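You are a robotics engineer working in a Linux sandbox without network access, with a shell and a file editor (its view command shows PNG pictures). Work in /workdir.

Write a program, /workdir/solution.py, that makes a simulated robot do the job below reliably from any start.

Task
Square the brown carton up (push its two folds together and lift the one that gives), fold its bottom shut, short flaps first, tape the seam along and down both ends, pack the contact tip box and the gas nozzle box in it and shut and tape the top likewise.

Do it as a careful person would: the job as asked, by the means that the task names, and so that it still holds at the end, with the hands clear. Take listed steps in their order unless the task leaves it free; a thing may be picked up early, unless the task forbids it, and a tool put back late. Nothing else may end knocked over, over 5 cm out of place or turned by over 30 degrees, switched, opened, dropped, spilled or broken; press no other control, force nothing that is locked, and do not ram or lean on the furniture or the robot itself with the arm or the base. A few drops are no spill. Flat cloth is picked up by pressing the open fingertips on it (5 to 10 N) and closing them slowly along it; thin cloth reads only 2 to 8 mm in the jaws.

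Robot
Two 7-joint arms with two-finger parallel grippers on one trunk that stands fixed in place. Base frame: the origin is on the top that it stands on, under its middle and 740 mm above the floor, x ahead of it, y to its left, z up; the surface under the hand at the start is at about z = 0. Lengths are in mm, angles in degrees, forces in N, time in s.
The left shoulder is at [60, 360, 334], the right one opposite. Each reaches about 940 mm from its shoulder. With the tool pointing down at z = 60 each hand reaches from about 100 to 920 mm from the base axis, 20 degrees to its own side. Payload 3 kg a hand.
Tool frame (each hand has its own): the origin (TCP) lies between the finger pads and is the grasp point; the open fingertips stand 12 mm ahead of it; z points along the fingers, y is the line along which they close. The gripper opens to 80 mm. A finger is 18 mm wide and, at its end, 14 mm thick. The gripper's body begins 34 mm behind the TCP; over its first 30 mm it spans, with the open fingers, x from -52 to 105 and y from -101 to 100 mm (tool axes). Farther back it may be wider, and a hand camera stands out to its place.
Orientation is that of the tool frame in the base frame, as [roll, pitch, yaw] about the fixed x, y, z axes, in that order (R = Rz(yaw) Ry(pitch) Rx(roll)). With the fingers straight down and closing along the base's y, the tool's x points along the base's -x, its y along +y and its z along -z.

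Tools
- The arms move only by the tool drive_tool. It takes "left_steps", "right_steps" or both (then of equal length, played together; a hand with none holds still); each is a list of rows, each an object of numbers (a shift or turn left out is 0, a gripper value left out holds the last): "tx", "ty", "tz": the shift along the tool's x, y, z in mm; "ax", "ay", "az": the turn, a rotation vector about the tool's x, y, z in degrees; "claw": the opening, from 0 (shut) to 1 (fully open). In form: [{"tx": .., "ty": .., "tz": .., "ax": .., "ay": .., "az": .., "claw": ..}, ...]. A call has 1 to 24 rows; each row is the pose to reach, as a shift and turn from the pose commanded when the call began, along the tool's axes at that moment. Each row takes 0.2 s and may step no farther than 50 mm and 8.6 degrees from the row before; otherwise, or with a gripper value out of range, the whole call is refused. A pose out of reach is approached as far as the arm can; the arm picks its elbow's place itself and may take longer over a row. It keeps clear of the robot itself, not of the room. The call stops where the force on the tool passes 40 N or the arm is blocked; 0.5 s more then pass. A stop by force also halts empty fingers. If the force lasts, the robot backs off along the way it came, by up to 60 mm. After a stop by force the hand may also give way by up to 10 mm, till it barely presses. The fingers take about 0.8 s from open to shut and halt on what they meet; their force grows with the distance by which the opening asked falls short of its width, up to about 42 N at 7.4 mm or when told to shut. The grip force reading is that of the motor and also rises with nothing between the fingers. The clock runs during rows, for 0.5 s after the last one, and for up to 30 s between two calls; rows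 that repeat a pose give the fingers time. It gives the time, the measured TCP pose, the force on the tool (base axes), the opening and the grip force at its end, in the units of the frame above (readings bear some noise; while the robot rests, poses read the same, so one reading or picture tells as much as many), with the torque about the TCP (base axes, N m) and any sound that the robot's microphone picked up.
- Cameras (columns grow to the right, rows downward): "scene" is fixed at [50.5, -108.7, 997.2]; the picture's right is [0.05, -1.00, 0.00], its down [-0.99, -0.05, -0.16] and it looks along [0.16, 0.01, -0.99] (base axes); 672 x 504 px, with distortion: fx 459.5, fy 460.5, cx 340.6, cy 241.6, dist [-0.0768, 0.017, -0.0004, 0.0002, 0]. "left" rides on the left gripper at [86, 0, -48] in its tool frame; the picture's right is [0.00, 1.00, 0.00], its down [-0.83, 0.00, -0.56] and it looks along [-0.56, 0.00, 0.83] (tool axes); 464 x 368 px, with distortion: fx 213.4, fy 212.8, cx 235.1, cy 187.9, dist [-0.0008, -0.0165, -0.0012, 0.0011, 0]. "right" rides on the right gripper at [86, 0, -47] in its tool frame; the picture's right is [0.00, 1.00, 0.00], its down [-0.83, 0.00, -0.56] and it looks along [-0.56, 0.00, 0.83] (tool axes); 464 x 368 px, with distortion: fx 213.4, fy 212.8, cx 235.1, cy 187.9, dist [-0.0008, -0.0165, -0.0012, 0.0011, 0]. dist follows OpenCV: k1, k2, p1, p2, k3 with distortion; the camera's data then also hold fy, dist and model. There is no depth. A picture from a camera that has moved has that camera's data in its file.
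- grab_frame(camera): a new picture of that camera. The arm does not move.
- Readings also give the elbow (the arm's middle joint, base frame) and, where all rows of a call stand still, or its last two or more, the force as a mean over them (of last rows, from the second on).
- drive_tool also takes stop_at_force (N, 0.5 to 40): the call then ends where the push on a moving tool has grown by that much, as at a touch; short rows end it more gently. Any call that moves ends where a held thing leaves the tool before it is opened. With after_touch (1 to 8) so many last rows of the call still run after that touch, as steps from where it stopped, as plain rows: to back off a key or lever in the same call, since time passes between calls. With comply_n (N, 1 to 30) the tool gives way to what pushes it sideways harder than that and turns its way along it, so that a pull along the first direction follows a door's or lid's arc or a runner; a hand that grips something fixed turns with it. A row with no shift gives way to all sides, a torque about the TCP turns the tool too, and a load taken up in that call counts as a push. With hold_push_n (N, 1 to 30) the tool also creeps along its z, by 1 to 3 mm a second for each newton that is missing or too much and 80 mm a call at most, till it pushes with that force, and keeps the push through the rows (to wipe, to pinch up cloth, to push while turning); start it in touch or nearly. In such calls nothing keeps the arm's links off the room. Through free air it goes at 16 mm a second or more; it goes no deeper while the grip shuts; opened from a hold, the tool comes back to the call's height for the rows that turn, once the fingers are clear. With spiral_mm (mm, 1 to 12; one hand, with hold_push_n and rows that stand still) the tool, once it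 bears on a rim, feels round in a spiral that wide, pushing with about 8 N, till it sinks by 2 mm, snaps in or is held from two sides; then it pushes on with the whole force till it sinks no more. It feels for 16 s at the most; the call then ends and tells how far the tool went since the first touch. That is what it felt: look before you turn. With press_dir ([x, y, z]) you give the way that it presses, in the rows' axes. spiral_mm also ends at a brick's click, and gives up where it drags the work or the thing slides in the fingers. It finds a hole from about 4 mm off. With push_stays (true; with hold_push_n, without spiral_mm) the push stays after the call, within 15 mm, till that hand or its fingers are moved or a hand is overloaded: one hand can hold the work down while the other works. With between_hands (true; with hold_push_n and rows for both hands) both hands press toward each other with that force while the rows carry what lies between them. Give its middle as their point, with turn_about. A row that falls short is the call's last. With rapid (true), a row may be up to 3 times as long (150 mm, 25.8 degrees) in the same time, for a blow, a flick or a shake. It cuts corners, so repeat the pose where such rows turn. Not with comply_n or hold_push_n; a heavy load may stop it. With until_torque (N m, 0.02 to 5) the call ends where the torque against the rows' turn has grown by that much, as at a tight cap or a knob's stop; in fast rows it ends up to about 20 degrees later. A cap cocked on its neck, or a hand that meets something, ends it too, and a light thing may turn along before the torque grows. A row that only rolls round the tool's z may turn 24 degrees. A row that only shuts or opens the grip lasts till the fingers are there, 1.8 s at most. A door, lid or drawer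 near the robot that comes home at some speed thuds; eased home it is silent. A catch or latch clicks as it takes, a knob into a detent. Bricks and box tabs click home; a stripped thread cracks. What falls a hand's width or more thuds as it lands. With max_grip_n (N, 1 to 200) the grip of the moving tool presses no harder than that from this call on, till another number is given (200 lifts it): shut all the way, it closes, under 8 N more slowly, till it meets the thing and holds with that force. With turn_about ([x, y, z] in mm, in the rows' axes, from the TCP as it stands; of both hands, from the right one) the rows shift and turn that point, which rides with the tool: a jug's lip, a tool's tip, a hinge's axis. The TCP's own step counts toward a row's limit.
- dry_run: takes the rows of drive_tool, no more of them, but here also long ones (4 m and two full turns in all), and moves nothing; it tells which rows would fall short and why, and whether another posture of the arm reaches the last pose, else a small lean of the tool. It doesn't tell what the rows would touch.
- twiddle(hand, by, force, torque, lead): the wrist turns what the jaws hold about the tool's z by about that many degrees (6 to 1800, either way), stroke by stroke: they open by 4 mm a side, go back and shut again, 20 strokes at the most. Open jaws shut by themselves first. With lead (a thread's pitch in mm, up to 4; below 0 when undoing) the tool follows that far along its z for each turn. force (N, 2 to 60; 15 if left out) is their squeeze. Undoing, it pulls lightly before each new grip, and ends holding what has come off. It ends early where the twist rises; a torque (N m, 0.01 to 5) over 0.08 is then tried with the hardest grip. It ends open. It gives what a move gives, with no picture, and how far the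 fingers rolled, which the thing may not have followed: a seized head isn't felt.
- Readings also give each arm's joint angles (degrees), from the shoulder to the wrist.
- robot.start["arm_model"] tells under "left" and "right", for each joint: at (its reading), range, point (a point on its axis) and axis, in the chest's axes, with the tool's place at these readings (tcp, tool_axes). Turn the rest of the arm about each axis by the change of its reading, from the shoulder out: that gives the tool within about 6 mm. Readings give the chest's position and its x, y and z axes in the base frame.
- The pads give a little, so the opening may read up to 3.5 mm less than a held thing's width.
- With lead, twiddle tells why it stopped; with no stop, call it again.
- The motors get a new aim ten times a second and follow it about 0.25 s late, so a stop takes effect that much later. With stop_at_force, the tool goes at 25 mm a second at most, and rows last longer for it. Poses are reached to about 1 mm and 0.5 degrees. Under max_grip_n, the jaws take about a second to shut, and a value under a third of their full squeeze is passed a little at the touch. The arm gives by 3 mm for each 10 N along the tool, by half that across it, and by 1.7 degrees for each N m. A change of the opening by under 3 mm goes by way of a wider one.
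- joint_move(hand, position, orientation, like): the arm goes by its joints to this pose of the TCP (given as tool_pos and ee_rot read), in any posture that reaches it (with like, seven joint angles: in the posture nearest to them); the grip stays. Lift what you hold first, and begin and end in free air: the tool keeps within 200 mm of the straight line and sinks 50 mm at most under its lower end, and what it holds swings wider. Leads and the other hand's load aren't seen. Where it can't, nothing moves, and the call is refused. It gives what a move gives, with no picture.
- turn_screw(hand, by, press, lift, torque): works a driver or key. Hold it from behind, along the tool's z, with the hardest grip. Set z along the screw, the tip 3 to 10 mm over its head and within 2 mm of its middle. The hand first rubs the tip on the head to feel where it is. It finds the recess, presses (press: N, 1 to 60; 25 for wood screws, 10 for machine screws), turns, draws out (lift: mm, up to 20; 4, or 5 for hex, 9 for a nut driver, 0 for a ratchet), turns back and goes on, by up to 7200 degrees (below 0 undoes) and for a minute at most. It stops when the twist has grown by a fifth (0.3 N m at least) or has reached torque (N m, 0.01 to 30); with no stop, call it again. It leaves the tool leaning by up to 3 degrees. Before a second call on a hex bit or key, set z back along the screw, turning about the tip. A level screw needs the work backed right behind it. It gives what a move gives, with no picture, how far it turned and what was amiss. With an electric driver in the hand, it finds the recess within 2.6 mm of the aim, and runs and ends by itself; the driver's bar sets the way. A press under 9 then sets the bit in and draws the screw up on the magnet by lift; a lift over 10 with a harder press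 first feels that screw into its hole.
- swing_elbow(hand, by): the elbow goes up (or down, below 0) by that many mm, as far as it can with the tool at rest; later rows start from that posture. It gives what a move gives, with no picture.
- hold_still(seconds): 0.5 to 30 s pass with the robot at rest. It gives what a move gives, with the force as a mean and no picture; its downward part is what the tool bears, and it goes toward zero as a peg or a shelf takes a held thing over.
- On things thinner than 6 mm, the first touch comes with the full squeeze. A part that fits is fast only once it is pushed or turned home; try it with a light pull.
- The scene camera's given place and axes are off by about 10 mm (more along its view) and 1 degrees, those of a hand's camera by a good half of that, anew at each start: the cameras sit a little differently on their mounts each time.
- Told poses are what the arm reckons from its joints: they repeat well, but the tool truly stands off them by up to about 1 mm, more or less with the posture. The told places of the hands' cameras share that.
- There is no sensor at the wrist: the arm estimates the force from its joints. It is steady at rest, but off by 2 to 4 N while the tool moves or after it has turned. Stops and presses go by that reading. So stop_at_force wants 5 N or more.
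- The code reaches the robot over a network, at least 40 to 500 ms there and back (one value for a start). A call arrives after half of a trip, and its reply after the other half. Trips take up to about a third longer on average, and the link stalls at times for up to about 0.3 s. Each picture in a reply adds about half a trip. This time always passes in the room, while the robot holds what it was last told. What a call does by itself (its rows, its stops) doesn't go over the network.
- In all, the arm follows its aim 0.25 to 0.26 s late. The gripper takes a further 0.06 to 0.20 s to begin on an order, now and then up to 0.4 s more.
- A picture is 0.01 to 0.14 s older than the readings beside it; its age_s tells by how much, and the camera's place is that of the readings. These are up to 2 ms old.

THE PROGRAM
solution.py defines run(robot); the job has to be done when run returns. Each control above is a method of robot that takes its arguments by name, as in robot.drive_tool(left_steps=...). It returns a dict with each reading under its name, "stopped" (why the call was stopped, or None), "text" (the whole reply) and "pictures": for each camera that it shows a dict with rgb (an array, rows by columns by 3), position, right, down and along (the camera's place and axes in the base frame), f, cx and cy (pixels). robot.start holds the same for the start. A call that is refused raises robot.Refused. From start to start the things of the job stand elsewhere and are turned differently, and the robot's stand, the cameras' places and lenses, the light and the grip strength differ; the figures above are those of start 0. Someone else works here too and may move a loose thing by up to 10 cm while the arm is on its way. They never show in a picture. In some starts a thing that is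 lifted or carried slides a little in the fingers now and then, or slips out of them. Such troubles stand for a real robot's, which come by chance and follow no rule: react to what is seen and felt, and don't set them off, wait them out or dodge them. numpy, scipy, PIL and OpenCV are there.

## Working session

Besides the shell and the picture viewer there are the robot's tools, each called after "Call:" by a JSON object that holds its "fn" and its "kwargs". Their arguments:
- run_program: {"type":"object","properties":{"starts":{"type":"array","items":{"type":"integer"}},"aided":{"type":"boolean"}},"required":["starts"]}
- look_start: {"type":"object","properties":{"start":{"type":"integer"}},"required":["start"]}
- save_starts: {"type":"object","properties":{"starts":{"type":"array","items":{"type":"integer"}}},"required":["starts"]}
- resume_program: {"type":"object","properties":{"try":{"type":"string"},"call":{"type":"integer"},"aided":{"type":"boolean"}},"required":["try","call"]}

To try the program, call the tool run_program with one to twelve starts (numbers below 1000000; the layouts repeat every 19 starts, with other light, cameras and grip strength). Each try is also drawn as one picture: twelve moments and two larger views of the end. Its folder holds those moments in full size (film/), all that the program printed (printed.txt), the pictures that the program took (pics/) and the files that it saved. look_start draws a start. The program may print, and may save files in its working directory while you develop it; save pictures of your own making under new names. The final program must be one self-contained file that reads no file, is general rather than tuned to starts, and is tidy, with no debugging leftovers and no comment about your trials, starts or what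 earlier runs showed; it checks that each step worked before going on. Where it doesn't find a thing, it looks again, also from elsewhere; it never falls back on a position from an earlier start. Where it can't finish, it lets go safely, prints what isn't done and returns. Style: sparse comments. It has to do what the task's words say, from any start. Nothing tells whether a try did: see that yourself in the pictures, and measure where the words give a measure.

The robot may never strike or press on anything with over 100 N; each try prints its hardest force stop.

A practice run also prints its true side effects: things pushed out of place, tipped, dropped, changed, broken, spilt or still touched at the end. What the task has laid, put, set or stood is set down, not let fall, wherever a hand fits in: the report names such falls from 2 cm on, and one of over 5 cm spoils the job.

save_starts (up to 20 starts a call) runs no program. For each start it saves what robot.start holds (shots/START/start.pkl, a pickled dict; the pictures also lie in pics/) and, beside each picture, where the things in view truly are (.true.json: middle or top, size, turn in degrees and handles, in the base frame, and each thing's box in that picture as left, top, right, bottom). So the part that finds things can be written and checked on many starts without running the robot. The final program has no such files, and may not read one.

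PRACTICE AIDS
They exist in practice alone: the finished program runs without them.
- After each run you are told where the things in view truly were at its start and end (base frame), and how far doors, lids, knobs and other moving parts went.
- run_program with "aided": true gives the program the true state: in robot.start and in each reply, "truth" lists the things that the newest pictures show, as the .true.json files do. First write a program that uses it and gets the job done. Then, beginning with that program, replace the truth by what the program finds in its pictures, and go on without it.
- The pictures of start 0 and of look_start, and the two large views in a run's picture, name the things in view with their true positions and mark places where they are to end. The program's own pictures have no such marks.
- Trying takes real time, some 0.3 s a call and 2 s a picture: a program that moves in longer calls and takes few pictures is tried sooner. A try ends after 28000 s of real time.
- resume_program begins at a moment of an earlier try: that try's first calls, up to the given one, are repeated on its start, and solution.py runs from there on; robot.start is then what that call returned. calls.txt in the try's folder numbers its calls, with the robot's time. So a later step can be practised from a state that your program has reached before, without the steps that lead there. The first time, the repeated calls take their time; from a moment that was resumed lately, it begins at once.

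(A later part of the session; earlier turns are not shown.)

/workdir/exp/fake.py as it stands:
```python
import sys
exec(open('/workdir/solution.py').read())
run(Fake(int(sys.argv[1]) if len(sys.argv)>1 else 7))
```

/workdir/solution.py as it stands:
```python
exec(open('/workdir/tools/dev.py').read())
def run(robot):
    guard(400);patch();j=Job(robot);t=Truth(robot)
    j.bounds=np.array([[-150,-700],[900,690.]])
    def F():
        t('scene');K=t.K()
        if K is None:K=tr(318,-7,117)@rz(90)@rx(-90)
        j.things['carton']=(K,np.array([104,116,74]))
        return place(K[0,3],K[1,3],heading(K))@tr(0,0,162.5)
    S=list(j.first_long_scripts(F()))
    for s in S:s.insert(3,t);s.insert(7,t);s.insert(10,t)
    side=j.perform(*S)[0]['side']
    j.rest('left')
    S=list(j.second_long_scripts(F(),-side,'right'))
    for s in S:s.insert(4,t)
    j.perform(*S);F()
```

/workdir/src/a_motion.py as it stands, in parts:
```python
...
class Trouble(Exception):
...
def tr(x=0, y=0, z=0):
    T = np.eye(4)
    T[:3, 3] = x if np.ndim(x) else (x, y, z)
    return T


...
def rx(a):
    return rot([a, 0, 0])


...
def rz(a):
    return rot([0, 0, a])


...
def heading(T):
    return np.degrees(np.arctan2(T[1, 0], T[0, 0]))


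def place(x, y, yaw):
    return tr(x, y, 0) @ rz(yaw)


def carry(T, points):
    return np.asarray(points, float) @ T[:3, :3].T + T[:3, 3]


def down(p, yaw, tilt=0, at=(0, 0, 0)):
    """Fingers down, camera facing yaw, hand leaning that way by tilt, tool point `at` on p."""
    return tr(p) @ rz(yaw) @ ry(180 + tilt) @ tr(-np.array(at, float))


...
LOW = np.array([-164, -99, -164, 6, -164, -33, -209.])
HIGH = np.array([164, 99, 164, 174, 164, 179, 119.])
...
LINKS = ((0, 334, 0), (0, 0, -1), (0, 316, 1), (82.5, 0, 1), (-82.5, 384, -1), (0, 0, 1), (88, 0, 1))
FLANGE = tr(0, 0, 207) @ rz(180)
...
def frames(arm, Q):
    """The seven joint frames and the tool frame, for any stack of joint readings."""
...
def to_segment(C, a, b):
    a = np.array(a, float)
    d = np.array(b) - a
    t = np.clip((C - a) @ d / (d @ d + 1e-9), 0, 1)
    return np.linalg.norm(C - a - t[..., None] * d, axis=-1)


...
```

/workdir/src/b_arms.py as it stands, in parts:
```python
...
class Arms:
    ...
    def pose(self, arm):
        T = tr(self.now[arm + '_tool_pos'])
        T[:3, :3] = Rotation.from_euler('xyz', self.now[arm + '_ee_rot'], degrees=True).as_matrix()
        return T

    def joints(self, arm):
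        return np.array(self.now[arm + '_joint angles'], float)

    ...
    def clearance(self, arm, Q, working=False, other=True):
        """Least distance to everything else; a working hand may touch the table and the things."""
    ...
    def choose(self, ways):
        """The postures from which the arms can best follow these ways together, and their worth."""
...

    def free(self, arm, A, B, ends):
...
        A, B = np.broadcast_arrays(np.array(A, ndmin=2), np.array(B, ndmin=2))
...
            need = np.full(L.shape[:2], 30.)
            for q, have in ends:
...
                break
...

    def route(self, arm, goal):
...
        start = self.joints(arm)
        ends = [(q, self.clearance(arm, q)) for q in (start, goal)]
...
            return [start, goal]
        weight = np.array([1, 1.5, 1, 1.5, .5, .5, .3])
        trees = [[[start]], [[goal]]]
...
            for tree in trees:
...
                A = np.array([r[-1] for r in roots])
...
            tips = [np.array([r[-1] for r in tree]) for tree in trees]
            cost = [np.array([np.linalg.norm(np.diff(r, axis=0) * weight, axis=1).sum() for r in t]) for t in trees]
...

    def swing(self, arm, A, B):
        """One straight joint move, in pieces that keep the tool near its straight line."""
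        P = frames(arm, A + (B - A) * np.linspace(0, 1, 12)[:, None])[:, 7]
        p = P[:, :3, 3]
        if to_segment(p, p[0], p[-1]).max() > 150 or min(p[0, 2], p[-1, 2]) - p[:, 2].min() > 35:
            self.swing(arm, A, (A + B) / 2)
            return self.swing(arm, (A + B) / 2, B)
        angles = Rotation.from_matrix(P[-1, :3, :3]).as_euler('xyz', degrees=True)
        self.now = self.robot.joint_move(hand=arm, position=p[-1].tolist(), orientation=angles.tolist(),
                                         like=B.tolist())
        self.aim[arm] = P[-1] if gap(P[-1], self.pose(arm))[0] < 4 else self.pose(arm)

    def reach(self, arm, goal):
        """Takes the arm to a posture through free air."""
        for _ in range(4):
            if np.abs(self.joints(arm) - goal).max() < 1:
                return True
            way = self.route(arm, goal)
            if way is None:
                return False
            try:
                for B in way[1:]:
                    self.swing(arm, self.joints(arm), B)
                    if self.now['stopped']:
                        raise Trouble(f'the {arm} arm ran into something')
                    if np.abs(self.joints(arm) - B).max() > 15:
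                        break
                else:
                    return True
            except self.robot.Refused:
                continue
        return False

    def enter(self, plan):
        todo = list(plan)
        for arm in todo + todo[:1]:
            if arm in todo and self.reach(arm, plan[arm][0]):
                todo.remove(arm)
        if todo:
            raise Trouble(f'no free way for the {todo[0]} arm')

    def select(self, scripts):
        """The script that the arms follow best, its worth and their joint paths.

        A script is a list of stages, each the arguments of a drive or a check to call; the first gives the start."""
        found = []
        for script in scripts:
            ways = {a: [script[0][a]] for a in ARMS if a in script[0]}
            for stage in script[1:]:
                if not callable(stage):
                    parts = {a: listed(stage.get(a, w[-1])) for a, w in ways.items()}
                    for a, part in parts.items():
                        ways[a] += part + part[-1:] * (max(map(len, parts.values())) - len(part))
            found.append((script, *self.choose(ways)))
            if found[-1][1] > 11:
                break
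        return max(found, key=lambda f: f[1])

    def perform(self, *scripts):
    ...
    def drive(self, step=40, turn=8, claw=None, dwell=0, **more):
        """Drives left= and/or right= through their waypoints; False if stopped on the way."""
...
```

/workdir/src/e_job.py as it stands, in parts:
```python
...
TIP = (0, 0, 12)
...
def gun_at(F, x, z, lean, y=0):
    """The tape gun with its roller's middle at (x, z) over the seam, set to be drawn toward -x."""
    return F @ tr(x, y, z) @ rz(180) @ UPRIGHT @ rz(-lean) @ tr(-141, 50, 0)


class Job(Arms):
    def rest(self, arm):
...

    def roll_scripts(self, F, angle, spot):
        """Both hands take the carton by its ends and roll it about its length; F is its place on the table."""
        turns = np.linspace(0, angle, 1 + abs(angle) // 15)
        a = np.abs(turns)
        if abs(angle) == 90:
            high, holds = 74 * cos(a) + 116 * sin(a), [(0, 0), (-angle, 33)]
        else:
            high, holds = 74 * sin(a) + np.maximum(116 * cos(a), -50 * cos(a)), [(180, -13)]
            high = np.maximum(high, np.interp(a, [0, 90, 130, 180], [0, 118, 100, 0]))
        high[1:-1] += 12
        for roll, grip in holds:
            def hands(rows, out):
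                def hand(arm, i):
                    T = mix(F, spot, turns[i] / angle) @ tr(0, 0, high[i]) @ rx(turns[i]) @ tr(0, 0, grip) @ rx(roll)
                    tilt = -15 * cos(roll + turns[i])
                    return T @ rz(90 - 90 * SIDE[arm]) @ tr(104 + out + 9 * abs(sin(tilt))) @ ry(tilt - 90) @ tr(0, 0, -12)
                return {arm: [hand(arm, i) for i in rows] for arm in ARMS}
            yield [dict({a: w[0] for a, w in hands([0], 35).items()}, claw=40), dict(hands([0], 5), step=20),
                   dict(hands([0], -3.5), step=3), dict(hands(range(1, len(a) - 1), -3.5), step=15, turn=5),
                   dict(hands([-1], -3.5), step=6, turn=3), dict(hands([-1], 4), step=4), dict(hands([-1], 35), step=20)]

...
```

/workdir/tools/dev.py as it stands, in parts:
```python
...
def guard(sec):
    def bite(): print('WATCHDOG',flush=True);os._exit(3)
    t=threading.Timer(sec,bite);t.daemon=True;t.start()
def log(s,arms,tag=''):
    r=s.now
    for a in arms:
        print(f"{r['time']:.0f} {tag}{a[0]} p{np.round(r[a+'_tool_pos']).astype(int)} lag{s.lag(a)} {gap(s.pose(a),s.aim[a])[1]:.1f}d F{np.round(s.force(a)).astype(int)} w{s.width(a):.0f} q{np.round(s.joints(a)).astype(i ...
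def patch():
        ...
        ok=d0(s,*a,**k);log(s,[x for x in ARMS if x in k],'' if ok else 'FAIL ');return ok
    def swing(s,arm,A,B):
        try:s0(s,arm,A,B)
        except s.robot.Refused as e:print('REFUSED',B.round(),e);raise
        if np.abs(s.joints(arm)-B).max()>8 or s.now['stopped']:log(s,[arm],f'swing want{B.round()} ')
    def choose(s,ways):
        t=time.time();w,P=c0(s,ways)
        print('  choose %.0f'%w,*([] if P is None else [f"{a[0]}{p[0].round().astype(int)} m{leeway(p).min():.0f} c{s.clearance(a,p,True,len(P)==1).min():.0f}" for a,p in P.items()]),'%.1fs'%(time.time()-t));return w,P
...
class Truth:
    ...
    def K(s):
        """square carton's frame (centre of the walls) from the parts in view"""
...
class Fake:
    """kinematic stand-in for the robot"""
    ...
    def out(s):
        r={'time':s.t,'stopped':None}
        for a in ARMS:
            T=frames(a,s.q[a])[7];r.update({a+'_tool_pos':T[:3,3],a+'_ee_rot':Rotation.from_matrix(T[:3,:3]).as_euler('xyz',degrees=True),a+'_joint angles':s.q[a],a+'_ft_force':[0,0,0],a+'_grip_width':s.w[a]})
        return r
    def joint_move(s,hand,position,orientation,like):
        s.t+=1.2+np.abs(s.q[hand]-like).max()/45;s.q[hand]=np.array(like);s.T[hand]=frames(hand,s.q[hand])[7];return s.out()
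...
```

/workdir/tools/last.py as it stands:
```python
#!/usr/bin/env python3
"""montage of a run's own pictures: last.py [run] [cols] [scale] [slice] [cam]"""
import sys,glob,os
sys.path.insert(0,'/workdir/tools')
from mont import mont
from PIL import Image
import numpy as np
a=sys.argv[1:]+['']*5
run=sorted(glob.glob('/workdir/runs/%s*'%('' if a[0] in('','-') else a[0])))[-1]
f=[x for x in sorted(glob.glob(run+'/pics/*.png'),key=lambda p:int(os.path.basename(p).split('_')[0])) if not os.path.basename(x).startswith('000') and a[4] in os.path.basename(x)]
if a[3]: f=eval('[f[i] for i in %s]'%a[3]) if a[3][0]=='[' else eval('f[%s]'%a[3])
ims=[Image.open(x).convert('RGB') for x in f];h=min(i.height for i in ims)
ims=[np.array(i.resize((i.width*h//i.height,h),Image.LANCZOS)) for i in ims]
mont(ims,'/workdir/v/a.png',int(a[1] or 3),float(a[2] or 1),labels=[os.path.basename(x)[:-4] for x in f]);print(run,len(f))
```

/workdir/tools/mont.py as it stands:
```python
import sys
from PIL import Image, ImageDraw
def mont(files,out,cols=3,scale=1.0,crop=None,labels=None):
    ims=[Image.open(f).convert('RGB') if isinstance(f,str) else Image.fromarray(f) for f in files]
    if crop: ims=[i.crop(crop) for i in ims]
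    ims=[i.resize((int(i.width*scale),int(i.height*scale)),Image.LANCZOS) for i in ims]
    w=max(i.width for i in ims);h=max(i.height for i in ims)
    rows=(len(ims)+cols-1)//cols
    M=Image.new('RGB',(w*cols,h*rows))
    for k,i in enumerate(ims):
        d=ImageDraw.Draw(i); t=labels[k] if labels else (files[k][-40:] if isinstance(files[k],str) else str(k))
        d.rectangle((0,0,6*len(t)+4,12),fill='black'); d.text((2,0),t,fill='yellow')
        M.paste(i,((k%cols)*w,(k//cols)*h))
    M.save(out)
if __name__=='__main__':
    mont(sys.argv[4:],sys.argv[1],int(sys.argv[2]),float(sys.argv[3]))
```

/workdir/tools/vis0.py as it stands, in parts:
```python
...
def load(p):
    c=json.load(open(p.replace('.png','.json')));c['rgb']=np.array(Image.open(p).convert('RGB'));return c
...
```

```bash
cd /workdir; python3 - <<'E'
s=open('src/b_arms.py').read()
i=s.index("    def free(self");j=s.index("    def swing(self")
s=s[:i]+'''    def free(self, arm, A, B, ends):
        """What share of each straight joint move from A to B stays clear; less is asked near the two ends."""
        A, B = np.broadcast_arrays(np.array(A, ndmin=2), np.array(B, ndmin=2))
        n = int(np.abs(A - B).max() / 5) + 1
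        share, live = np.zeros(len(A)), np.arange(len(A))
        for first in range(1, n + 1, 4):
            s = np.arange(first, min(first + 4, n + 1)) / n
            L = A[live, None] + (B - A)[live, None] * s[:, None]
            need = np.full(L.shape[:2], 30.)
            for q, have in ends:
                need = np.minimum(need, have - 3 + np.abs(L - q).max(-1) / 3)
            count = np.cumprod(self.clearance(arm, L) >= need, 1).sum(1)
            share[live] = (first - 1 + count) / n
            live = live[count == len(s)]
            if not len(live):
                break
        return share

    def route(self, arm, goal):
        """Joint waypoints to the goal, from two random trees that grow toward each other."""
        start = self.joints(arm)
        ends = [(q, self.clearance(arm, q)) for q in (start, goal)]
        if self.free(arm, start, goal, ends)[0] == 1:
            return [start, goal]
        weight = np.array([1, 1.5, 1, 1.5, .5, .5, .3])
        trees = [[[start]], [[goal]]]
        for spread in (20, 30, 30, 40, 40, 50, 50, 60, 60, 70, 70, 70):
            for tree in trees:
                roots = [tree[i * (i % 4 > 0)] for i in self.rng.integers(len(tree), size=120)]
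                A = np.array([r[-1] for r in roots])
                B = A + (REST - A) * self.rng.uniform(-1, 1, (len(A), 1)).clip(0) * [.6, 1, 1, 1, 1, 1, .2]
                B = np.clip(B + self.rng.uniform(-1, 1, A.shape) * spread / weight.clip(.6), LOW + 8, HIGH - 8)
                share = self.free(arm, A, B, ends)
                tree += [r + [a + (b - a) * s] for r, a, b, s in zip(roots, A, B, share) if s > .3]
            tips = [np.array([r[-1] for r in tree]) for tree in trees]
            cost = [np.array([np.linalg.norm(np.diff(r, axis=0) * weight, axis=1).sum() for r in t]) for t in trees]
            total = (cost[0][:, None] + cost[1]) * 15 / spread
            total += np.linalg.norm((tips[0][:, None] - tips[1]) * weight, axis=-1)
            total *= self.rng.uniform(1, 1 + spread / 50, total.shape)
            I, J = np.unravel_index(np.argsort(total, axis=None)[:300], total.shape)
            ok = self.free(arm, tips[0][I], tips[1][J], ends) == 1
            if ok.any():
                way, short = trees[0][I[ok.argmax()]] + trees[1][J[ok.argmax()]][::-1], [start]
                while len(way) > 1:
                    seen = self.free(arm, way[0], way[1:], ends) == 1
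                    way = way[1 + max(np.flatnonzero(seen), default=0):]
                    short.append(way[0])
                return short
        return None

'''+s[j:]
open('src/b_arms.py','w').write(s)
s=open('src/a_motion.py').read()
s=s.replace("LINKS = (","REST = np.array([-5, -15, 0, 125, 0, 70, -5.])\nLINKS = (")
open('src/a_motion.py','w').write(s)
s=open('src/e_job.py').read()
i=s.index("    def rest(self");j=s.index("    def roll_scripts")
s=s[:i]+'''    def rest(self, arm):
        if np.abs(self.joints(arm) - REST).max() > 15:
            self.enter({arm: [REST]})

'''+s[j:]
open('src/e_job.py','w').write(s)
E
cat > exp/t3.py <<'E'
exec(open('/workdir/tools/dev.py').read())
guard(100)
f=Fake(7);j=Job(f);j.bounds=np.array([[-150,-700],[900,690.]])
print(frames('left',REST)[7,:3,3],frames('left',REST)[3,:3,3])
j.things['carton']=(tr(318,-7,117)@rz(90)@rx(-90),np.array([104,116,74]))
f.q['left']=np.array([107,67,-123,153,51,84,-50.]);f.q['right']=np.array([-45,77,103,127,-40,96,-94.]);j.now=f.out()
g=np.array([58,-25,8,153,-8,47,70.]);q=f.q['right']
for k in range(6):
    t=time.time();r=j.route('right',g);print(r and len(r),time.time()-t)
E
python3 exp/t3.py;python3 exp/fake.py | cut -c1-130 | tail -12
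```

```text
[533.2 401.4 399.8] [ 57.9 359.8 660.6]
5 0.7707045078277588
4 0.5442397594451904
4 0.20020627975463867
4 0.504286527633667
4 0.39433765411376953
4 0.5929310321807861
27 r p[323 -62 177] lag[ 0. -0.  0.] 0.0d F[0 0 0] w0 q[-48  77  93 141 -59  82 -91] 
   T: 
30 r p[347 -62 285] lag[-0. -0. -0.] 0.0d F[0 0 0] w0 q[-45  77 103 127 -40  96 -94] 
   T: 
  choose 13 r[ 45 -26  21 153   0  47  64] m18 c43 0.0s
33 r p[347 -62 285] lag[-0. -0. -0.] 0.0d F[0 0 0] w0 q[-45  77 103 127 -40  96 -94] 
46 r p[244  -7 249] lag[-0. -0. -0.] 0.0d F[0 0 0] w0 q[ 44 -23  22 156  -1  41  66] 
47 r p[244  -7 241] lag[-0. -0.  0.] 0.0d F[0 0 0] w0 q[ 44 -22  22 156  -2  40  66] 
51 r p[315  -7 177] lag[ 0. -0.  0.] 0.0d F[0 0 0] w0 q[ 35  -5  20 153 -14  27  68] 
   T: 
54 r p[293  -7 285] lag[-0. -0. -0.] 0.0d F[0 0 0] w0 q[ 40 -22  19 150  -2  46  60] 
   T: 
```

Call:
{"fn": "resume_program", "kwargs": {"try": "026_start7", "call": 99, "aided": true}}

```text
start 7: the program ran to its end; ended at 204 s after 32 calls; force stops 0; side effects: none; picture: runs/028_start7/film.png
truly, at the start (base frame, mm): contact tip box middle [154.0, -220.0, 14.0], turned 167.0 degrees; brown carton inside top [196.0, 168.0, 74.0], turned 21.0 degrees; gas nozzle box middle [101.0, -29.0, 18.0], turned -88.0 degrees; red tape gun middle [246.0, 475.0, 29.0], turned 180.0 degrees; brown carton back top flap middle [283.0, 331.0, 11.0], turned to 0.0 degrees (shut 90.0, open 0.0); brown carton back wall middle [312.0, 255.0, 11.0], turned to 178.0 degrees (shut 90.0, open 0.0); brown carton front top flap middle [152.0, 280.0, 2.0], turned to 0.0 degrees (shut 90.0, open 0.0); brown carton right bottom flap middle [368.0, 194.0, 4.0], turned to -0.0 degrees (shut 90.0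, open 0.0); brown carton left top flap middle [126.0, 266.0, 8.0], turned to 0.0 degrees (shut 90.0, open 0.0); brown carton back bottom flap middle [342.0, 180.0, 11.0], turned to 0.0 degrees (shut 90.0, open 0.0); brown carton left wall middle [154.0, 194.0, 8.0], turned to 2.0 degrees (shut 90.0, open 0.0)
truly, at the end (base frame, mm): brown carton middle [386.0, 11.0, 117.0], turned 88.0 degrees; contact tip box middle [154.0, -220.0, 14.0], turned 167.0 degrees; brown carton inside top [314.0, 14.0, 156.0], turned 88.0 degrees; gas nozzle box middle [101.0, -29.0, 18.0], turned -88.0 degrees; brown carton back bottom flap middle [267.0, 15.0, 188.0], turned to 43.5 degrees (shut 90.0, open 0.0); brown carton front bottom flap middle [366.0, 12.0, 191.0], turned to 34.9 degrees (shut 90.0, open 0.0); brown carton left bottom flap middle [311.0, -53.0, 160.0], turned to 86.5 degrees (shut 90.0, open 0.0); brown carton right bottom flap middle [317.0, 80.0, 161.0], turned to 85.6 degrees (shut 90.0, open 0.0); brown carton back wall middle [242.0, 16.0, 117.0], turned to 89.6 degrees (shut 90.0, open 0.0); brown carton left wall middle [310.0, -88.0, 117.0], turned to 90.4 degrees (shut 90.0, open 0.0); brown carton right wall middle [318.0, 115.0, 117.0], turned to 90.4 degrees (shut 90.0, open 0.0); brown carton back top flap middle [243.0, 16.0, 35.0], turned to 1.3 degrees (shut 90.0, open 0.0); brown carton left top flap middle [310.0, -88.0, 39.0], turned to -0.0 degrees (shut 90.0, open 0.0); brown carton front top flap middle [386.0, 11.0, 35.0], turned to 0.2 degrees (shut 90.0, open 0.0); brown carton right top flap middle [318.0, 114.0, 39.0], turned to 1.3 degrees (shut 90.0, open 0.0)
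truly, parts that move: brown carton back top flap turns from 90 (shut) to 0 (open) degrees: 0 at the start, 0 to 2.8 on the way, 1.3 at the end; brown carton back wall turns from 90 (shut) to 0 (open) degrees: 178 at the start, 89.3 to 178 on the way, 89.6 at the end; brown carton front top flap turns from 90 (shut) to 0 (open) degrees: 0 at the start, -0.5 to 1.2 on the way, 0.2 at the end; brown carton right bottom flap turns from 90 (shut) to 0 (open) degrees: -0 at the start, -0 to 89.7 on the way, 85.6 at the end; brown carton left top flap turns from 90 (shut) to 0 (open) degrees: 0 at the start, 0 to 0 on the way, -0 at the end; brown carton back bottom flap turns from 90 (shut) to 0 (open) degrees: 0 at the start, -1.3 to 89.6 on the way, 43.5 at the end; brown carton left wall turns from 90 (shut) to 0 (open) degrees: 2 at the start, 2 to 90.7 on the way, 90.4 at the end; brown carton front bottom flap turns from 90 (shut) to 0 (open) degrees: 0.3 at the start, -0.4 to 90 on the way, 34.9 at the end
  52.  66.] it found no way there; nothing moved
REFUSED [ 84. -18. -25. 145. -10.  52.  66.] it found no way there; nothing moved
REFUSED [ 84. -18. -25. 145. -10.  52.  66.] it found no way there; nothing moved
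REFUSED [ 84. -18. -25. 145. -10.  52.  66.] it found no way there; nothing moved
160 l p[283  -7 220] lag[-0.3 -0.2  0.3] 0.3d F[-1  0  1] w80 q[ 81 -11 -23 148  -6  42  63] 
163 l p[284  -7 175] lag[ 0.5 -0.3  1.6] 0.2d F[-1 -2  5] w80 q[ 82  -4 -23 150  -3  34  60] 
   T: back top=1; front top=1; left bot=86; left wall=87; right bot=88; right top=1; K[319.  11. 116.] x[0.03, 1.0, -0.0] y[0.0, -0.0, -1.0]
165 r p[394 -63 248] lag[-0.4  0.  -0.4] 0.1d F[-5 -2 -1] w0 q[ -52   40   96  131  -26   71 -117] 
166 r p[395 -63 245] lag[0.6 0.1 3.6] 0.1d F[-4 -5 10] w0 q[ -52   41   95  131  -27   71 -117] 
168 r p[365 -61 238] lag[1.2 1.1 3.1] 0.3d F[-5  0  8] w0 q[ -47   46   90  128  -19   78 -119] 
   T: back top=2; front bot=25; left bot=87; left wall=88; right bot=88; right top=1; K[318.  11. 116.] x[0.04, 1.0, 0.0] y[0.0, 0.0, -1.0]
172 l p[285 183 304] lag[-0.4 -0.3 -0.6] 0.3d F[-1 -1 -1] w80 q[ 65 -54 -26 164 -22  68  57] 
175 r p[323 -61 178] lag[0.1 0.9 1.7] 0.3d F[-5  0  3] w0 q[ -52   39   93  145  -29   57 -112] 
   T: back bot=-1; front bot=90; front top=1; left bot=90; left wall=87; right bot=90; right top=1; K[319.  12. 117.] x[0.04, 1.0, 0.0] y[0.0, 0.0, -1.0]
178 r p[347 -62 284] lag[ 0.3 -0.1 -0.3] 0.3d F[-6 -1 -2] w0 q[ -54   44  100  130  -17   80 -116] 
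   T: back bot=-1; back top=1; front bot=42; front top=1; left bot=88; left wall=87; right bot=83; right top=1; K[316.  10. 117.] x[0.06, 1.0, 0.0] y[0.0, 0.0, -1.0]
  choose 13 r[ 45 -22  22 150  -2  47  70] m22 c43 0.0s
182 r p[347 -62 284] lag[ 0.2 -0.2 -0.5] 0.2d F[-5 -1 -2] w0 q[ -54   44  100  130  -17   80 -116] 
195 r p[242  15 249] lag[ 0.2  0.  -0. ] 0.2d F[-4  6  0] w0 q[ 43 -19  25 152  -3  42  71] 
196 r p[242  15 246] lag[0.5 0.5 4.3] 0.3d F[-4  1  8] w0 q[ 42 -19  25 152  -3  41  72] 
201 r p[313  12 178] lag[0.1 0.9 1.7] 0.3d F[-3  6  4] w0 q[ 34  -3  23 150 -16  29  74] 
   T: back bot=90; back top=3; front bot=35; left bot=90; left wall=91; right bot=90; right top=1; K[313.  14. 116.] x[0.04, 1.0, -0.0] y[-0.0, -0.0, -1.0]
204 r p[291  12 286] lag[-0.1  0.3  0.5] 0.3d F[-2  4 -1] w0 q[ 39 -19  22 146  -3  46  65] 
   T: back bot=44; back top=1; front bot=35; left bot=86; left wall=90; right bot=86; right top=1; K[314.  14. 117.] x[0.04, 1.0, 0.0] y[0.0, 0.0, -1.0]
```

```bash
cd /workdir; tail -1 runs/028_start7/calls.txt
cat >> src/e_job.py <<'E'

    @staticmethod
    def gun_holds():
        return [down([-55, -18, 6], 0, -22), down([-55, -18, 6], 180, 22)]

    @staticmethod
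    def gun_balls(hold):
        B = np.array([(33, 7, 0, 60), (95, -30, 0, 36), (140, -48, 0, 30), (-90, -18, 0, 22), (-135, -18, 0, 22)], float)
        return np.c_[carry(inv(hold), B[:, :3]), B[:, 3]]

    def pick_scripts(self, G, arm, hold):
        T = G @ hold
        return [{arm: T @ tr(0, 0, -70), 'claw': 60}, {arm: T @ tr(0, 0, -15), 'step': 20}, {arm: T, 'step': 5},
                {arm: T, 'claw': 0, 'dwell': 4}, {arm: tr(0, 0, 20) @ T, 'step': 7}, {arm: tr(0, 0, 110) @ T, 'step': 20}]
E
cat > solution.py <<'E'
exec(open('/workdir/tools/dev.py').read())
def run(robot):
    guard(500);patch();j=Job(robot);t=Truth(robot)
    j.bounds=np.array([[-150,-700],[900,690.]])
    t('scene');K=t.K()
    if K is None:K=tr(314,14,117)@rz(88)@rx(-90)
    j.things['carton']=(K,np.array([104,116,74]))
    F=place(K[0,3],K[1,3],heading(K))@tr(0,0,162.5)
    G=tr(246,475,29)@rz(180)
    arm,holder='left','right'
    def tape(hold,cam):
        g=lambda *a:gun_at(F,*a)@hold
        h=lambda z,x=-45:F@(down([x,0,z+4.5],180,30,TIP) if cam else down([x,0,z+4.5],0,-30,TIP))
        pr=lambda *c:(lambda:t('scene',*c))
        return [{arm:g(170,-30,95),holder:h(100)},{holder:h(55),'step':20,'claw':80},{holder:h(-3),'step':6},pr(),
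           {arm:g(124,-48,95),'step':15},{arm:g(112,-48,95),'step':3},pr(holder),
           {arm:g(112,0,95),'step':5},pr(holder),
           {arm:[g(104+10*cos(a),2+10*sin(a),95-a/6) for a in(30,60,90)],'step':3,'turn':3},{arm:g(75,12,80),'step':5},pr(holder)]
    best=[]
    for hold in j.gun_holds():
        j.load[arm]=j.gun_balls(hold)
        s,w,_=j.select([tape(hold,0),tape(hold,1)])
        j.load[arm]=[]
        best.append((min(w,j.select([j.pick_scripts(G,arm,hold)])[1]),len(best),hold,s))
    _,i,hold,s=max(best);print('hold',i)
    j.rest(holder)
    j.perform(j.pick_scripts(G,arm,hold));t('scene',arm)
    j.load[arm]=j.gun_balls(hold)
    j.perform(s)
E
python3 exp/fake.py | cut -c1-130
```

```text
127 204.0 s grab_frame
   T: 
  choose 15 l[ 97  53 -95 122  25 137 -38] m23 c97 r[107 -59 -70 160 -59  38  -2] m13 c26 0.3s
  choose 10 l[-119   33   88  157  -51   60 -164] m12 c22 0.0s
  choose 15 l[ 108  -40  -87  128    2  114 -140] m27 c78 r[107 -59 -70 160 -59  38  -2] m13 c26 0.2s
  choose 13 l[-102  -69   96  155   64   75  -68] m14 c80 0.0s
hold 1
  choose 13 l[-102  -69   96  155   64   75  -68] m14 c80 0.0s
3 l p[310 430 335] lag[0. 0. 0.] 0.0d F[0 0 0] w60 q[  7 -60 -20 163 -18  76   1] 
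9 l p[307 493  49] lag[-0. -0. -0.] 0.0d F[0 0 0] w60 q[-105  -69  106  156   73   70  -71] 
11 l p[301 493  35] lag[-0. -0.  0.] 0.0d F[0 0 0] w60 q[-106  -69  109  156   75   68  -71] 
12 l p[301 493  35] lag[0. 0. 0.] 0.0d F[0 0 0] w0 q[-106  -69  109  156   75   68  -71] 
14 l p[301 493  55] lag[-0. -0.  0.] 0.0d F[0 0 0] w0 q[-104  -68  105  158   72   70  -71] 
15 l p[301 493 145] lag[-0.  0. -0.] 0.0d F[0 0 0] w0 q[-96 -69  86 160  57  79 -69] 
   T: 
  choose 14 l[ -66    3   80  127   14  119 -170] m39 c112 r[ 33 -29  18 161  53  33 -80] m13 c26 0.2s
23 r p[312 -37 232] lag[ 0. -0.  0.] 0.0d F[0 0 0] w80 q[ 36 -21  17 161  62  26 -89] 
26 r p[312 -37 174] lag[0. 0. 0.] 0.0d F[0 0 0] w80 q[  40   -9   16  159   80   18 -107] 
   T: 
27 l p[326 187 307] lag[-0. -0. -0.] 0.0d F[0 0 0] w0 q[ -55   15   77  127   15  112 -158] 
29 l p[326 175 307] lag[-0.  0.  0.] 0.0d F[0 0 0] w0 q[ -53   16   76  126   15  111 -156] 
   T: 
31 l p[326 175 355] lag[ 0. -0. -0.] 0.0d F[0 0 0] w0 q[ -62    6   84  123   20  120 -161] 
   T: 
37 l p[324 115 373] lag[ 0. -0. -0.] 0.0d F[0 0 0] w0 q[ -43   16   75  116   20  119 -134] 
39 l p[323  86 373] lag[ 0. -0. -0.] 0.0d F[0 0 0] w0 q[ -37   20   73  113   20  117 -129] 
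   T: 
```

Call:
{"fn": "resume_program", "kwargs": {"try": "028_start7", "call": 127, "aided": true}}

```text
start 7: the program crashed; ended at 233 s after 23 calls; force stops 0; side effects: tape gun is still touched; picture: runs/029_start7/film.png
truly, at the start (base frame, mm): contact tip box middle [154.0, -220.0, 14.0], turned 167.0 degrees; brown carton inside top [196.0, 168.0, 74.0], turned 21.0 degrees; gas nozzle box middle [101.0, -29.0, 18.0], turned -88.0 degrees; red tape gun middle [246.0, 475.0, 29.0], turned 180.0 degrees; brown carton back top flap middle [283.0, 331.0, 11.0], turned to 0.0 degrees (shut 90.0, open 0.0); brown carton back wall middle [312.0, 255.0, 11.0], turned to 178.0 degrees (shut 90.0, open 0.0); brown carton front top flap middle [152.0, 280.0, 2.0], turned to 0.0 degrees (shut 90.0, open 0.0); brown carton right bottom flap middle [368.0, 194.0, 4.0], turned to -0.0 degrees (shut 90.0, open 0.0); brown carton left top flap middle [126.0, 266.0, 8.0], turned to 0.0 degrees (shut 90.0, open 0.0); brown carton back bottom flap middle [342.0, 180.0, 11.0], turned to 0.0 degrees (shut 90.0, open 0.0); brown carton left wall middle [154.0, 194.0, 8.0], turned to 2.0 degrees (shut 90.0, open 0.0)
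truly, at the end (base frame, mm): brown carton middle [384.0, 10.0, 117.0], turned 87.0 degrees; contact tip box middle [154.0, -220.0, 14.0], turned 167.0 degrees; brown carton inside top [313.0, 13.0, 156.0], turned 87.0 degrees; gas nozzle box middle [101.0, -29.0, 18.0], turned -88.0 degrees; red tape gun middle [240.0, 475.0, 138.0], turned -180.0 degrees; brown carton front bottom flap middle [364.0, 11.0, 191.0], turned to 34.9 degrees (shut 90.0, open 0.0); brown carton back bottom flap middle [265.0, 14.0, 188.0], turned to 43.5 degrees (shut 90.0, open 0.0); brown carton left bottom flap middle [309.0, -53.0, 160.0], turned to 86.5 degrees (shut 90.0, open 0.0); brown carton right bottom flap middle [316.0, 79.0, 161.0], turned to 85.6 degrees (shut 90.0, open 0.0); brown carton left wall middle [308.0, -89.0, 117.0], turned to 90.4 degrees (shut 90.0, open 0.0); brown carton back wall middle [241.0, 16.0, 117.0], turned to 89.6 degrees (shut 90.0, open 0.0); brown carton right wall middle [317.0, 114.0, 117.0], turned to 90.4 degrees (shut 90.0, open 0.0); brown carton left top flap middle [308.0, -89.0, 39.0], turned to -0.0 degrees (shut 90.0, open 0.0); brown carton back top flap middle [242.0, 16.0, 35.0], turned to 1.4 degrees (shut 90.0, open 0.0); brown carton front top flap middle [384.0, 10.0, 35.0], turned to 0.2 degrees (shut 90.0, open 0.0); brown carton right top flap middle [317.0, 114.0, 39.0], turned to 1.3 degrees (shut 90.0, open 0.0)
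truly, parts that move: brown carton back top flap turns from 90 (shut) to 0 (open) degrees: 0 at the start, -0.4 to 2.9 on the way, 1.4 at the end; brown carton back wall turns from 90 (shut) to 0 (open) degrees: 178 at the start, 89.3 to 178 on the way, 89.6 at the end; brown carton front top flap turns from 90 (shut) to 0 (open) degrees: 0 at the start, -0.8 to 1.4 on the way, 0.2 at the end; brown carton right bottom flap turns from 90 (shut) to 0 (open) degrees: -0 at the start, -0 to 89.7 on the way, 85.6 at the end; brown carton left top flap turns from 90 (shut) to 0 (open) degrees: 0 at the start, 0 to 0 on the way, -0 at the end; brown carton back bottom flap turns from 90 (shut) to 0 (open) degrees: 0 at the start, -1.5 to 89.8 on the way, 43.5 at the end; brown carton left wall turns from 90 (shut) to 0 (open) degrees: 2 at the start, 2 to 90.7 on the way, 90.4 at the end; brown carton front bottom flap turns from 90 (shut) to 0 (open) degrees: 0.3 at the start, -0.3 to 90 on the way, 34.9 at the end
=86; right top=1; K[313.  13. 117.] x[0.05, 1.0, -0.0] y[-0.0, -0.0, -1.0]
  choose 15 l[-84 -60  84 121  25 139 -44] m20 c84 r[111 -69 -72 159 -68  46   4] m14 c26 0.4s
  choose 10 l[-119   33   88  157  -51   60 -164] m12 c22 0.0s
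  choose 15 l[ -72   25   91  127    7  115 -152] m47 c113 r[111 -69 -72 159 -68  46   4] m14 c26 0.3s
  choose 12 l[ 76  44 -85 157  47  56 -56] m12 c23 0.0s
hold 1
  choose 14 l[ 78  69 -84 155  64  75 -68] m14 c80 0.0s
208 l p[533 401 399] lag[ 0.  -0.1 -0.2] 0.4d F[-2  0 -1] w60 q[ -4 -15   0 125   0  70  -5] 
215 l p[306 493  49] lag[-0.2 -0.2  0.1] 0.3d F[-1  1 -2] w60 q[ 74  65 -73 157  70  66 -69] 
216 l p[301 493  35] lag[-0.3  0.  -0.2] 0.2d F[-1  1 -2] w60 q[ 72  65 -70 157  73  65 -70] 
218 l p[301 493  35] lag[-0.3  0.  -0.1] 0.3d F[-1  1 -2] w22 q[ 72  65 -70 157  73  65 -70] 
220 l p[301 493  55] lag[-0.4 -0.3  0.4] 0.3d F[ 0  2 -5] w22 q[ 75  64 -75 158  70  66 -70] 
222 l p[301 493 145] lag[ 0.3 -0.2  0.2] 0.3d F[ 0  1 -7] w22 q[ 85  66 -95 160  55  76 -67] 
   T: right bot=86; right top=1; K[313.  12. 117.] x[0.05, 1.0, -0.0] y[0.0, -0.0, -1.0]
  choose 14 l[ 108  -18  -91  127    9  116 -158] m21 c113 r[-69  69 108 159 -68  46   4] m14 c26 0.2s
REFUSED [ 108.  -18.  -91.  127.    9.  116. -158.] it found no way there; nothing moved
REFUSED [ 108.  -18.  -91.  127.    9.  116. -158.] it found no way there; nothing moved
REFUSED [ 108.  -18.  -91.  127.    9.  116. -158.] it found no way there; nothing moved
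REFUSED [ 108.  -18.  -91.  127.    9.  116. -158.] it found no way there; nothing moved
REFUSED [ 108.  -18.  -91.  127.    9.  116. -158.] it found no way there; nothing moved
REFUSED [ 108.  -18.  -91.  127.    9.  116. -158.] it found no way there; nothing moved
REFUSED [ 108.  -18.  -91.  127.    9.  116. -158.] it found no way there; nothing moved
REFUSED [ 108.  -18.  -91.  127.    9.  116. -158.] it found no way there; nothing moved
Traceback (most recent call last):
  File "solution.py", line 29, in run
    j.perform(s)
    ~~~~~~~~~^^^
  File "/workdir/src/b_arms.py", line 210, in perform
    self.enter(plan)
    ~~~~~~~~~~^^^^^^
  File "/workdir/src/b_arms.py", line 185, in enter
    raise Trouble(f'no free way for the {todo[0]} arm')
<run_path>.Trouble: no free way for the left arm
```

```bash
cd /workdir; tail -12 runs/029_start7/calls.txt; cat > exp/t3.py <<'E'
exec(open('/workdir/tools/dev.py').read())
guard(100)
f=Fake(7);j=Job(f);j.bounds=np.array([[-150,-700],[900,690.]])
j.things['carton']=(tr(318,-7,117)@rz(90)@rx(-90),np.array([104,116,74]))
f.q['left']=np.array([85,66,-95,160,55,76,-67.]);f.q['right']=REST;j.now=f.out()
g=np.array([108,-18,-91,127,9,116,-158.]);q=f.q['left']
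j.load['left']=j.gun_balls(j.gun_holds()[1])
L=q+(g-q)*np.linspace(0,1,11)[:,None];print(j.clearance('left',L));P=frames('left',L)[:,7,:3,3];print(P,to_segment(P,P[0],P[-1]))
print(j.route('left',g))
E
python3 exp/t3.py
```

```text
131 211.3 s joint_move
132 213.5 s joint_move
133 214.8 s drive_tool
134 216.2 s drive_tool
135 218.3 s drive_tool
136 219.9 s drive_tool
137 221.6 s drive_tool
138 221.9 s grab_frame
139 222.3 s grab_frame
140 226.7 s joint_move
141 229.1 s joint_move
142 231.2 s joint_move
[58.9 52.8 53.5 59.6 62.8 50.8 44.6 46.2 56.7 76.  62.5]
[[302.  494.2 146.5]
 [315.4 443.8 140.5]
 [323.9 395.2 144. ]
 [328.1 350.8 155.8]
 [329.1 312.2 174.2]
 [328.2 280.8 197.5]
 [326.4 257.1 223.9]
 [324.9 241.3 251.4]
 [324.8 233.  278.5]
 [326.8 231.4 303.4]
 [331.4 235.6 324.8]] [ 0.  34.9 59.9 75.2 81.3 79.5 70.9 57.2 39.8 20.3  0. ]
[array([ 85.,  66., -95., 160.,  55.,  76., -67.]), array([ 108.,  -18.,  -91.,  127.,    9.,  116., -158.])]
```

```bash
cd /workdir; python3 - <<'E'
s=open('src/b_arms.py').read()
i=s.index("    def swing(self");j=s.index("    def select(self")
s=s[:i]+'''    def swing(self, arm, A, B):
        """One straight joint move, in pieces if the robot will not take it whole; False if it ends elsewhere."""
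        span = np.abs(B - A).max()
        P = frames(arm, A + (B - A) * np.linspace(0, 1, 12)[:, None])[:, 7]
        p = P[:, :3, 3]
        if to_segment(p, p[0], p[-1]).max() < 150 and min(p[0, 2], p[-1, 2]) - p[:, 2].min() < 35:
            angles = Rotation.from_matrix(P[-1, :3, :3]).as_euler('xyz', degrees=True)
            try:
                self.now = self.robot.joint_move(hand=arm, position=p[-1].tolist(), orientation=angles.tolist(),
                                                 like=B.tolist())
                self.aim[arm] = P[-1] if gap(P[-1], self.pose(arm))[0] < 4 else self.pose(arm)
                span = 0
            except self.robot.Refused:
                if span < 30:
                    self.drive(**{arm: list(P[2::3])})
                    span = 0
        if span:
            return self.swing(arm, A, (A + B) / 2) and self.swing(arm, self.joints(arm), B)
        if self.now['stopped']:
            raise Trouble(f'the {arm} arm ran into something')
        return np.abs(self.joints(arm) - B).max() < 15

    def reach(self, arm, goal):
        """Takes the arm to a posture through free air."""
        for _ in range(4):
            if np.abs(self.joints(arm) - goal).max() < 1:
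                return True
            way = self.route(arm, goal)
            if way is None:
                return False
            if all(self.swing(arm, self.joints(arm), B) for B in way[1:]):
                return True
        return False

    def enter(self, goals):
        """Takes the arms to these postures, the one with more room first."""
        for arm in sorted(goals, key=lambda a: -self.clearance(a, goals[a])):
            other = OTHER[arm]
            blocked = self.clearance(arm, goals[arm]) < min(20, self.clearance(arm, goals[arm], other=False))
            if blocked and np.abs(self.joints(other) - goals.get(other, REST)).max() > 15 or not self.reach(arm, goals[arm]):
                if not (self.reach(other, REST) and self.reach(arm, goals[arm]) and self.reach(other, goals.get(other, REST))):
                    raise Trouble(f'no free way for the {arm} arm')

'''+s[j:]
s=s.replace("self.enter(plan)","self.enter({a: P[0] for a, P in plan.items()})")
open('src/b_arms.py','w').write(s)
s=open('src/e_job.py').read()
s=s.replace("self.enter({arm: [REST]})","self.enter({arm: REST})")
open('src/e_job.py','w').write(s)
s=open('tools/dev.py').read()
i=s.index("    def swing(s,arm,A,B):");j=s.index("    def choose(s,ways):")
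s=s[:i]+'''    def swing(s,arm,A,B):
        n=s.now;ok=s0(s,arm,A,B)
        if not ok:log(s,[arm],f'swing want{B.round()} ')
        return ok
'''+s[j:]
s+='''
class Spy:
    def __init__(s,r):s.r=r;s.start=r.start;s.Refused=r.Refused
    def __getattr__(s,n):
        f=getattr(s.r,n)
        def g(**k):
            try:return f(**k)
            except s.Refused as e:print('REFUSED',n,k.get('hand'),np.round(k.get('like',0)),e);raise
        return g
'''
open('tools/dev.py','w').write(s)
s=open('solution.py').read()
s=s.replace("j=Job(robot)","j=Job(Spy(robot))")
s=s[:s.index("    best=[]")]+'''    hold=j.gun_holds()[1]
    j.load[arm]=j.gun_balls(hold)
    j.perform(tape(hold,0),tape(hold,1))
'''
open('solution.py','w').write(s)
E
python3 exp/fake.py | tail -3 | cut -c1-130
```

```text
24 l p[324 115 373] lag[-0.  0. -0.] 0.0d F[0 0 0] w80 q[ 131  -32  -93  117   13  115 -121] 
26 l p[323  86 373] lag[-0.  0. -0.] 0.0d F[0 0 0] w80 q[ 137  -33  -96  114   15  114 -119] 
   T: 
```

Call:
{"fn": "resume_program", "kwargs": {"try": "029_start7", "call": 139, "aided": true}}

```text
start 7: the program ran to its end; ended at 252 s after 21 calls; force stops 0; side effects: carton back bottom is still touched; carton front bottom is still touched; tape gun is still touched; picture: runs/030_start7/film.png
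truly, at the start (base frame, mm): contact tip box middle [154.0, -220.0, 14.0], turned 167.0 degrees; brown carton inside top [196.0, 168.0, 74.0], turned 21.0 degrees; gas nozzle box middle [101.0, -29.0, 18.0], turned -88.0 degrees; red tape gun middle [246.0, 475.0, 29.0], turned 180.0 degrees; brown carton back top flap middle [283.0, 331.0, 11.0], turned to 0.0 degrees (shut 90.0, open 0.0); brown carton back wall middle [312.0, 255.0, 11.0], turned to 178.0 degrees (shut 90.0, open 0.0); brown carton front top flap middle [152.0, 280.0, 2.0], turned to 0.0 degrees (shut 90.0, open 0.0); brown carton right bottom flap middle [368.0, 194.0, 4.0], turned to -0.0 degrees (shut 90.0, open 0.0); brown carton left top flap middle [126.0, 266.0, 8.0], turned to 0.0 degrees (shut 90.0, open 0.0); brown carton back bottom flap middle [342.0, 180.0, 11.0], turned to 0.0 degrees (shut 90.0, open 0.0); brown carton left wall middle [154.0, 194.0, 8.0], turned to 2.0 degrees (shut 90.0, open 0.0)
truly, at the end (base frame, mm): brown carton middle [385.0, 9.0, 116.0], turned 87.0 degrees; contact tip box middle [154.0, -220.0, 14.0], turned 167.0 degrees; brown carton inside top [313.0, 13.0, 156.0], turned 87.0 degrees; gas nozzle box middle [101.0, -29.0, 18.0], turned -88.0 degrees; brown carton left bottom flap middle [310.0, -53.0, 158.0], turned to 89.7 degrees (shut 90.0, open 0.0); brown carton front bottom flap middle [349.0, 11.0, 162.0], turned to 89.8 degrees (shut 90.0, open 0.0); brown carton back bottom flap middle [277.0, 14.0, 162.0], turned to 90.0 degrees (shut 90.0, open 0.0); brown carton left wall middle [308.0, -89.0, 116.0], turned to 90.0 degrees (shut 90.0, open 0.0); red tape gun middle [294.0, 122.0, 323.0], turned 100.0 degrees; brown carton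 back wall middle [241.0, 16.0, 116.0], turned to 90.0 degrees (shut 90.0, open 0.0); brown carton left top flap middle [308.0, -89.0, 39.0], turned to -0.0 degrees (shut 90.0, open 0.0); brown carton front top flap middle [384.0, 9.0, 35.0], turned to 0.6 degrees (shut 90.0, open 0.0); brown carton back top flap middle [242.0, 16.0, 35.0], turned to 1.1 degrees (shut 90.0, open 0.0)
truly, parts that move: brown carton back top flap turns from 90 (shut) to 0 (open) degrees: 0 at the start, 0 to 1.4 on the way, 1.1 at the end; brown carton back wall turns from 90 (shut) to 0 (open) degrees: 178 at the start, 89.6 to 178 on the way, 90 at the end; brown carton front top flap turns from 90 (shut) to 0 (open) degrees: 0 at the start, 0 to 0.7 on the way, 0.6 at the end; brown carton right bottom flap turns from 90 (shut) to 0 (open) degrees: -0 at the start, -0 to 89.6 on the way, 89.6 at the end; brown carton left top flap turns from 90 (shut) to 0 (open) degrees: 0 at the start, 0 to 0 on the way, -0 at the end; brown carton back bottom flap turns from 90 (shut) to 0 (open) degrees: 0 at the start, 0 to 90 on the way, 90 at the end; brown carton left wall turns from 90 (shut) to 0 (open) degrees: 2 at the start, 2 to 90.4 on the way, 90 at the end; brown carton front bottom flap turns from 90 (shut) to 0 (open) degrees: 34.9 at the start, 34.9 to 89.8 on the way, 89.8 at the end
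   T: right bot=86; K[313.  12. 118.] x[0.04, 1.0, -0.01] y[-0.02, -0.01, -1.0]
  choose 14 l[ 108  -18  -90  127    9  116 -158] m21 c112 r[ 32 -29  19 161  54  34 -80] m12 c24 0.3s
REFUSED joint_move left [ 108.  -18.  -90.  127.    9.  116. -158.] it found no way there; nothing moved
REFUSED joint_move left [ 108.  -18.  -90.  127.    9.  116. -158.] it found no way there; nothing moved
233 r p[310 -39 232] lag[-0.6 -0.2 -0.3] 0.0d F[-4  1 -2] w80 q[ 34 -22  19 162  63  26 -89] 
236 r p[312 -39 180] lag[1.4 0.1 5.3] 0.3d F[-3  2 15] w79 q[  38  -11   18  160   79   18 -106] 
   T: back bot=89; back top=1; front bot=89; front top=1; left bot=90; left wall=90; right bot=90; K[313.  13. 116.] x[0.05, 1.0, -0.0] y[-0.0, -0.0, -1.0]
238 l p[326 185 307] lag[-0.3 -0.1 -0.3] 0.1d F[ 0  0 -3] w22 q[ 121  -22  -98  127   12  111 -152] 
239 l p[325 173 307] lag[-0.3  0.6  0. ] 0.7d F[ 0  3 -3] w22 q[ 124  -23  -99  126   12  110 -150] 
   T: back bot=90; back top=1; front bot=89; front top=1; left bot=90; left wall=90; right bot=90; K[313.  13. 116.] x[0.05, 1.0, 0.0] y[-0.0, 0.0, -1.0]
243 l p[325 173 355] lag[0.  0.4 0.3] 0.5d F[ 1  1 -3] w22 q[ 115  -18  -90  123   16  117 -151] 
   T: back bot=90; back top=1; front bot=90; front top=1; left bot=90; left wall=90; K[313.  13. 116.] x[0.05, 1.0, -0.0] y[0.0, -0.0, -1.0]
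249 l p[323 114 373] lag[-0.1  0.5  0.1] 0.4d F[1 3 0] w22 q[ 136  -20 -101  116   18  119 -131] 
251 l p[322  85 373] lag[0.1 0.8 0.3] 1.3d F[1 5 0] w24 q[ 142  -23 -104  113   19  117 -126] 
   T: back bot=90; back top=1; front bot=90; left bot=90; left wall=90; K[313.  13. 116.] x[0.05, 1.0, -0.0] y[0.0, -0.0, -1.0]
```

```bash
cd /workdir; tools/last.py - 4 1.2 "[0,2,3,4,5,6,7]"; ls runs/030_start7/pics/*.png | xargs -n1 basename | tr '\n' ' '
```

```text
/workdir/runs/030_start7 7
176_left.png 177_scene.png 187_scene.png 190_scene.png 191_right.png 193_scene.png 194_right.png 197_scene.png 198_right.png 
```

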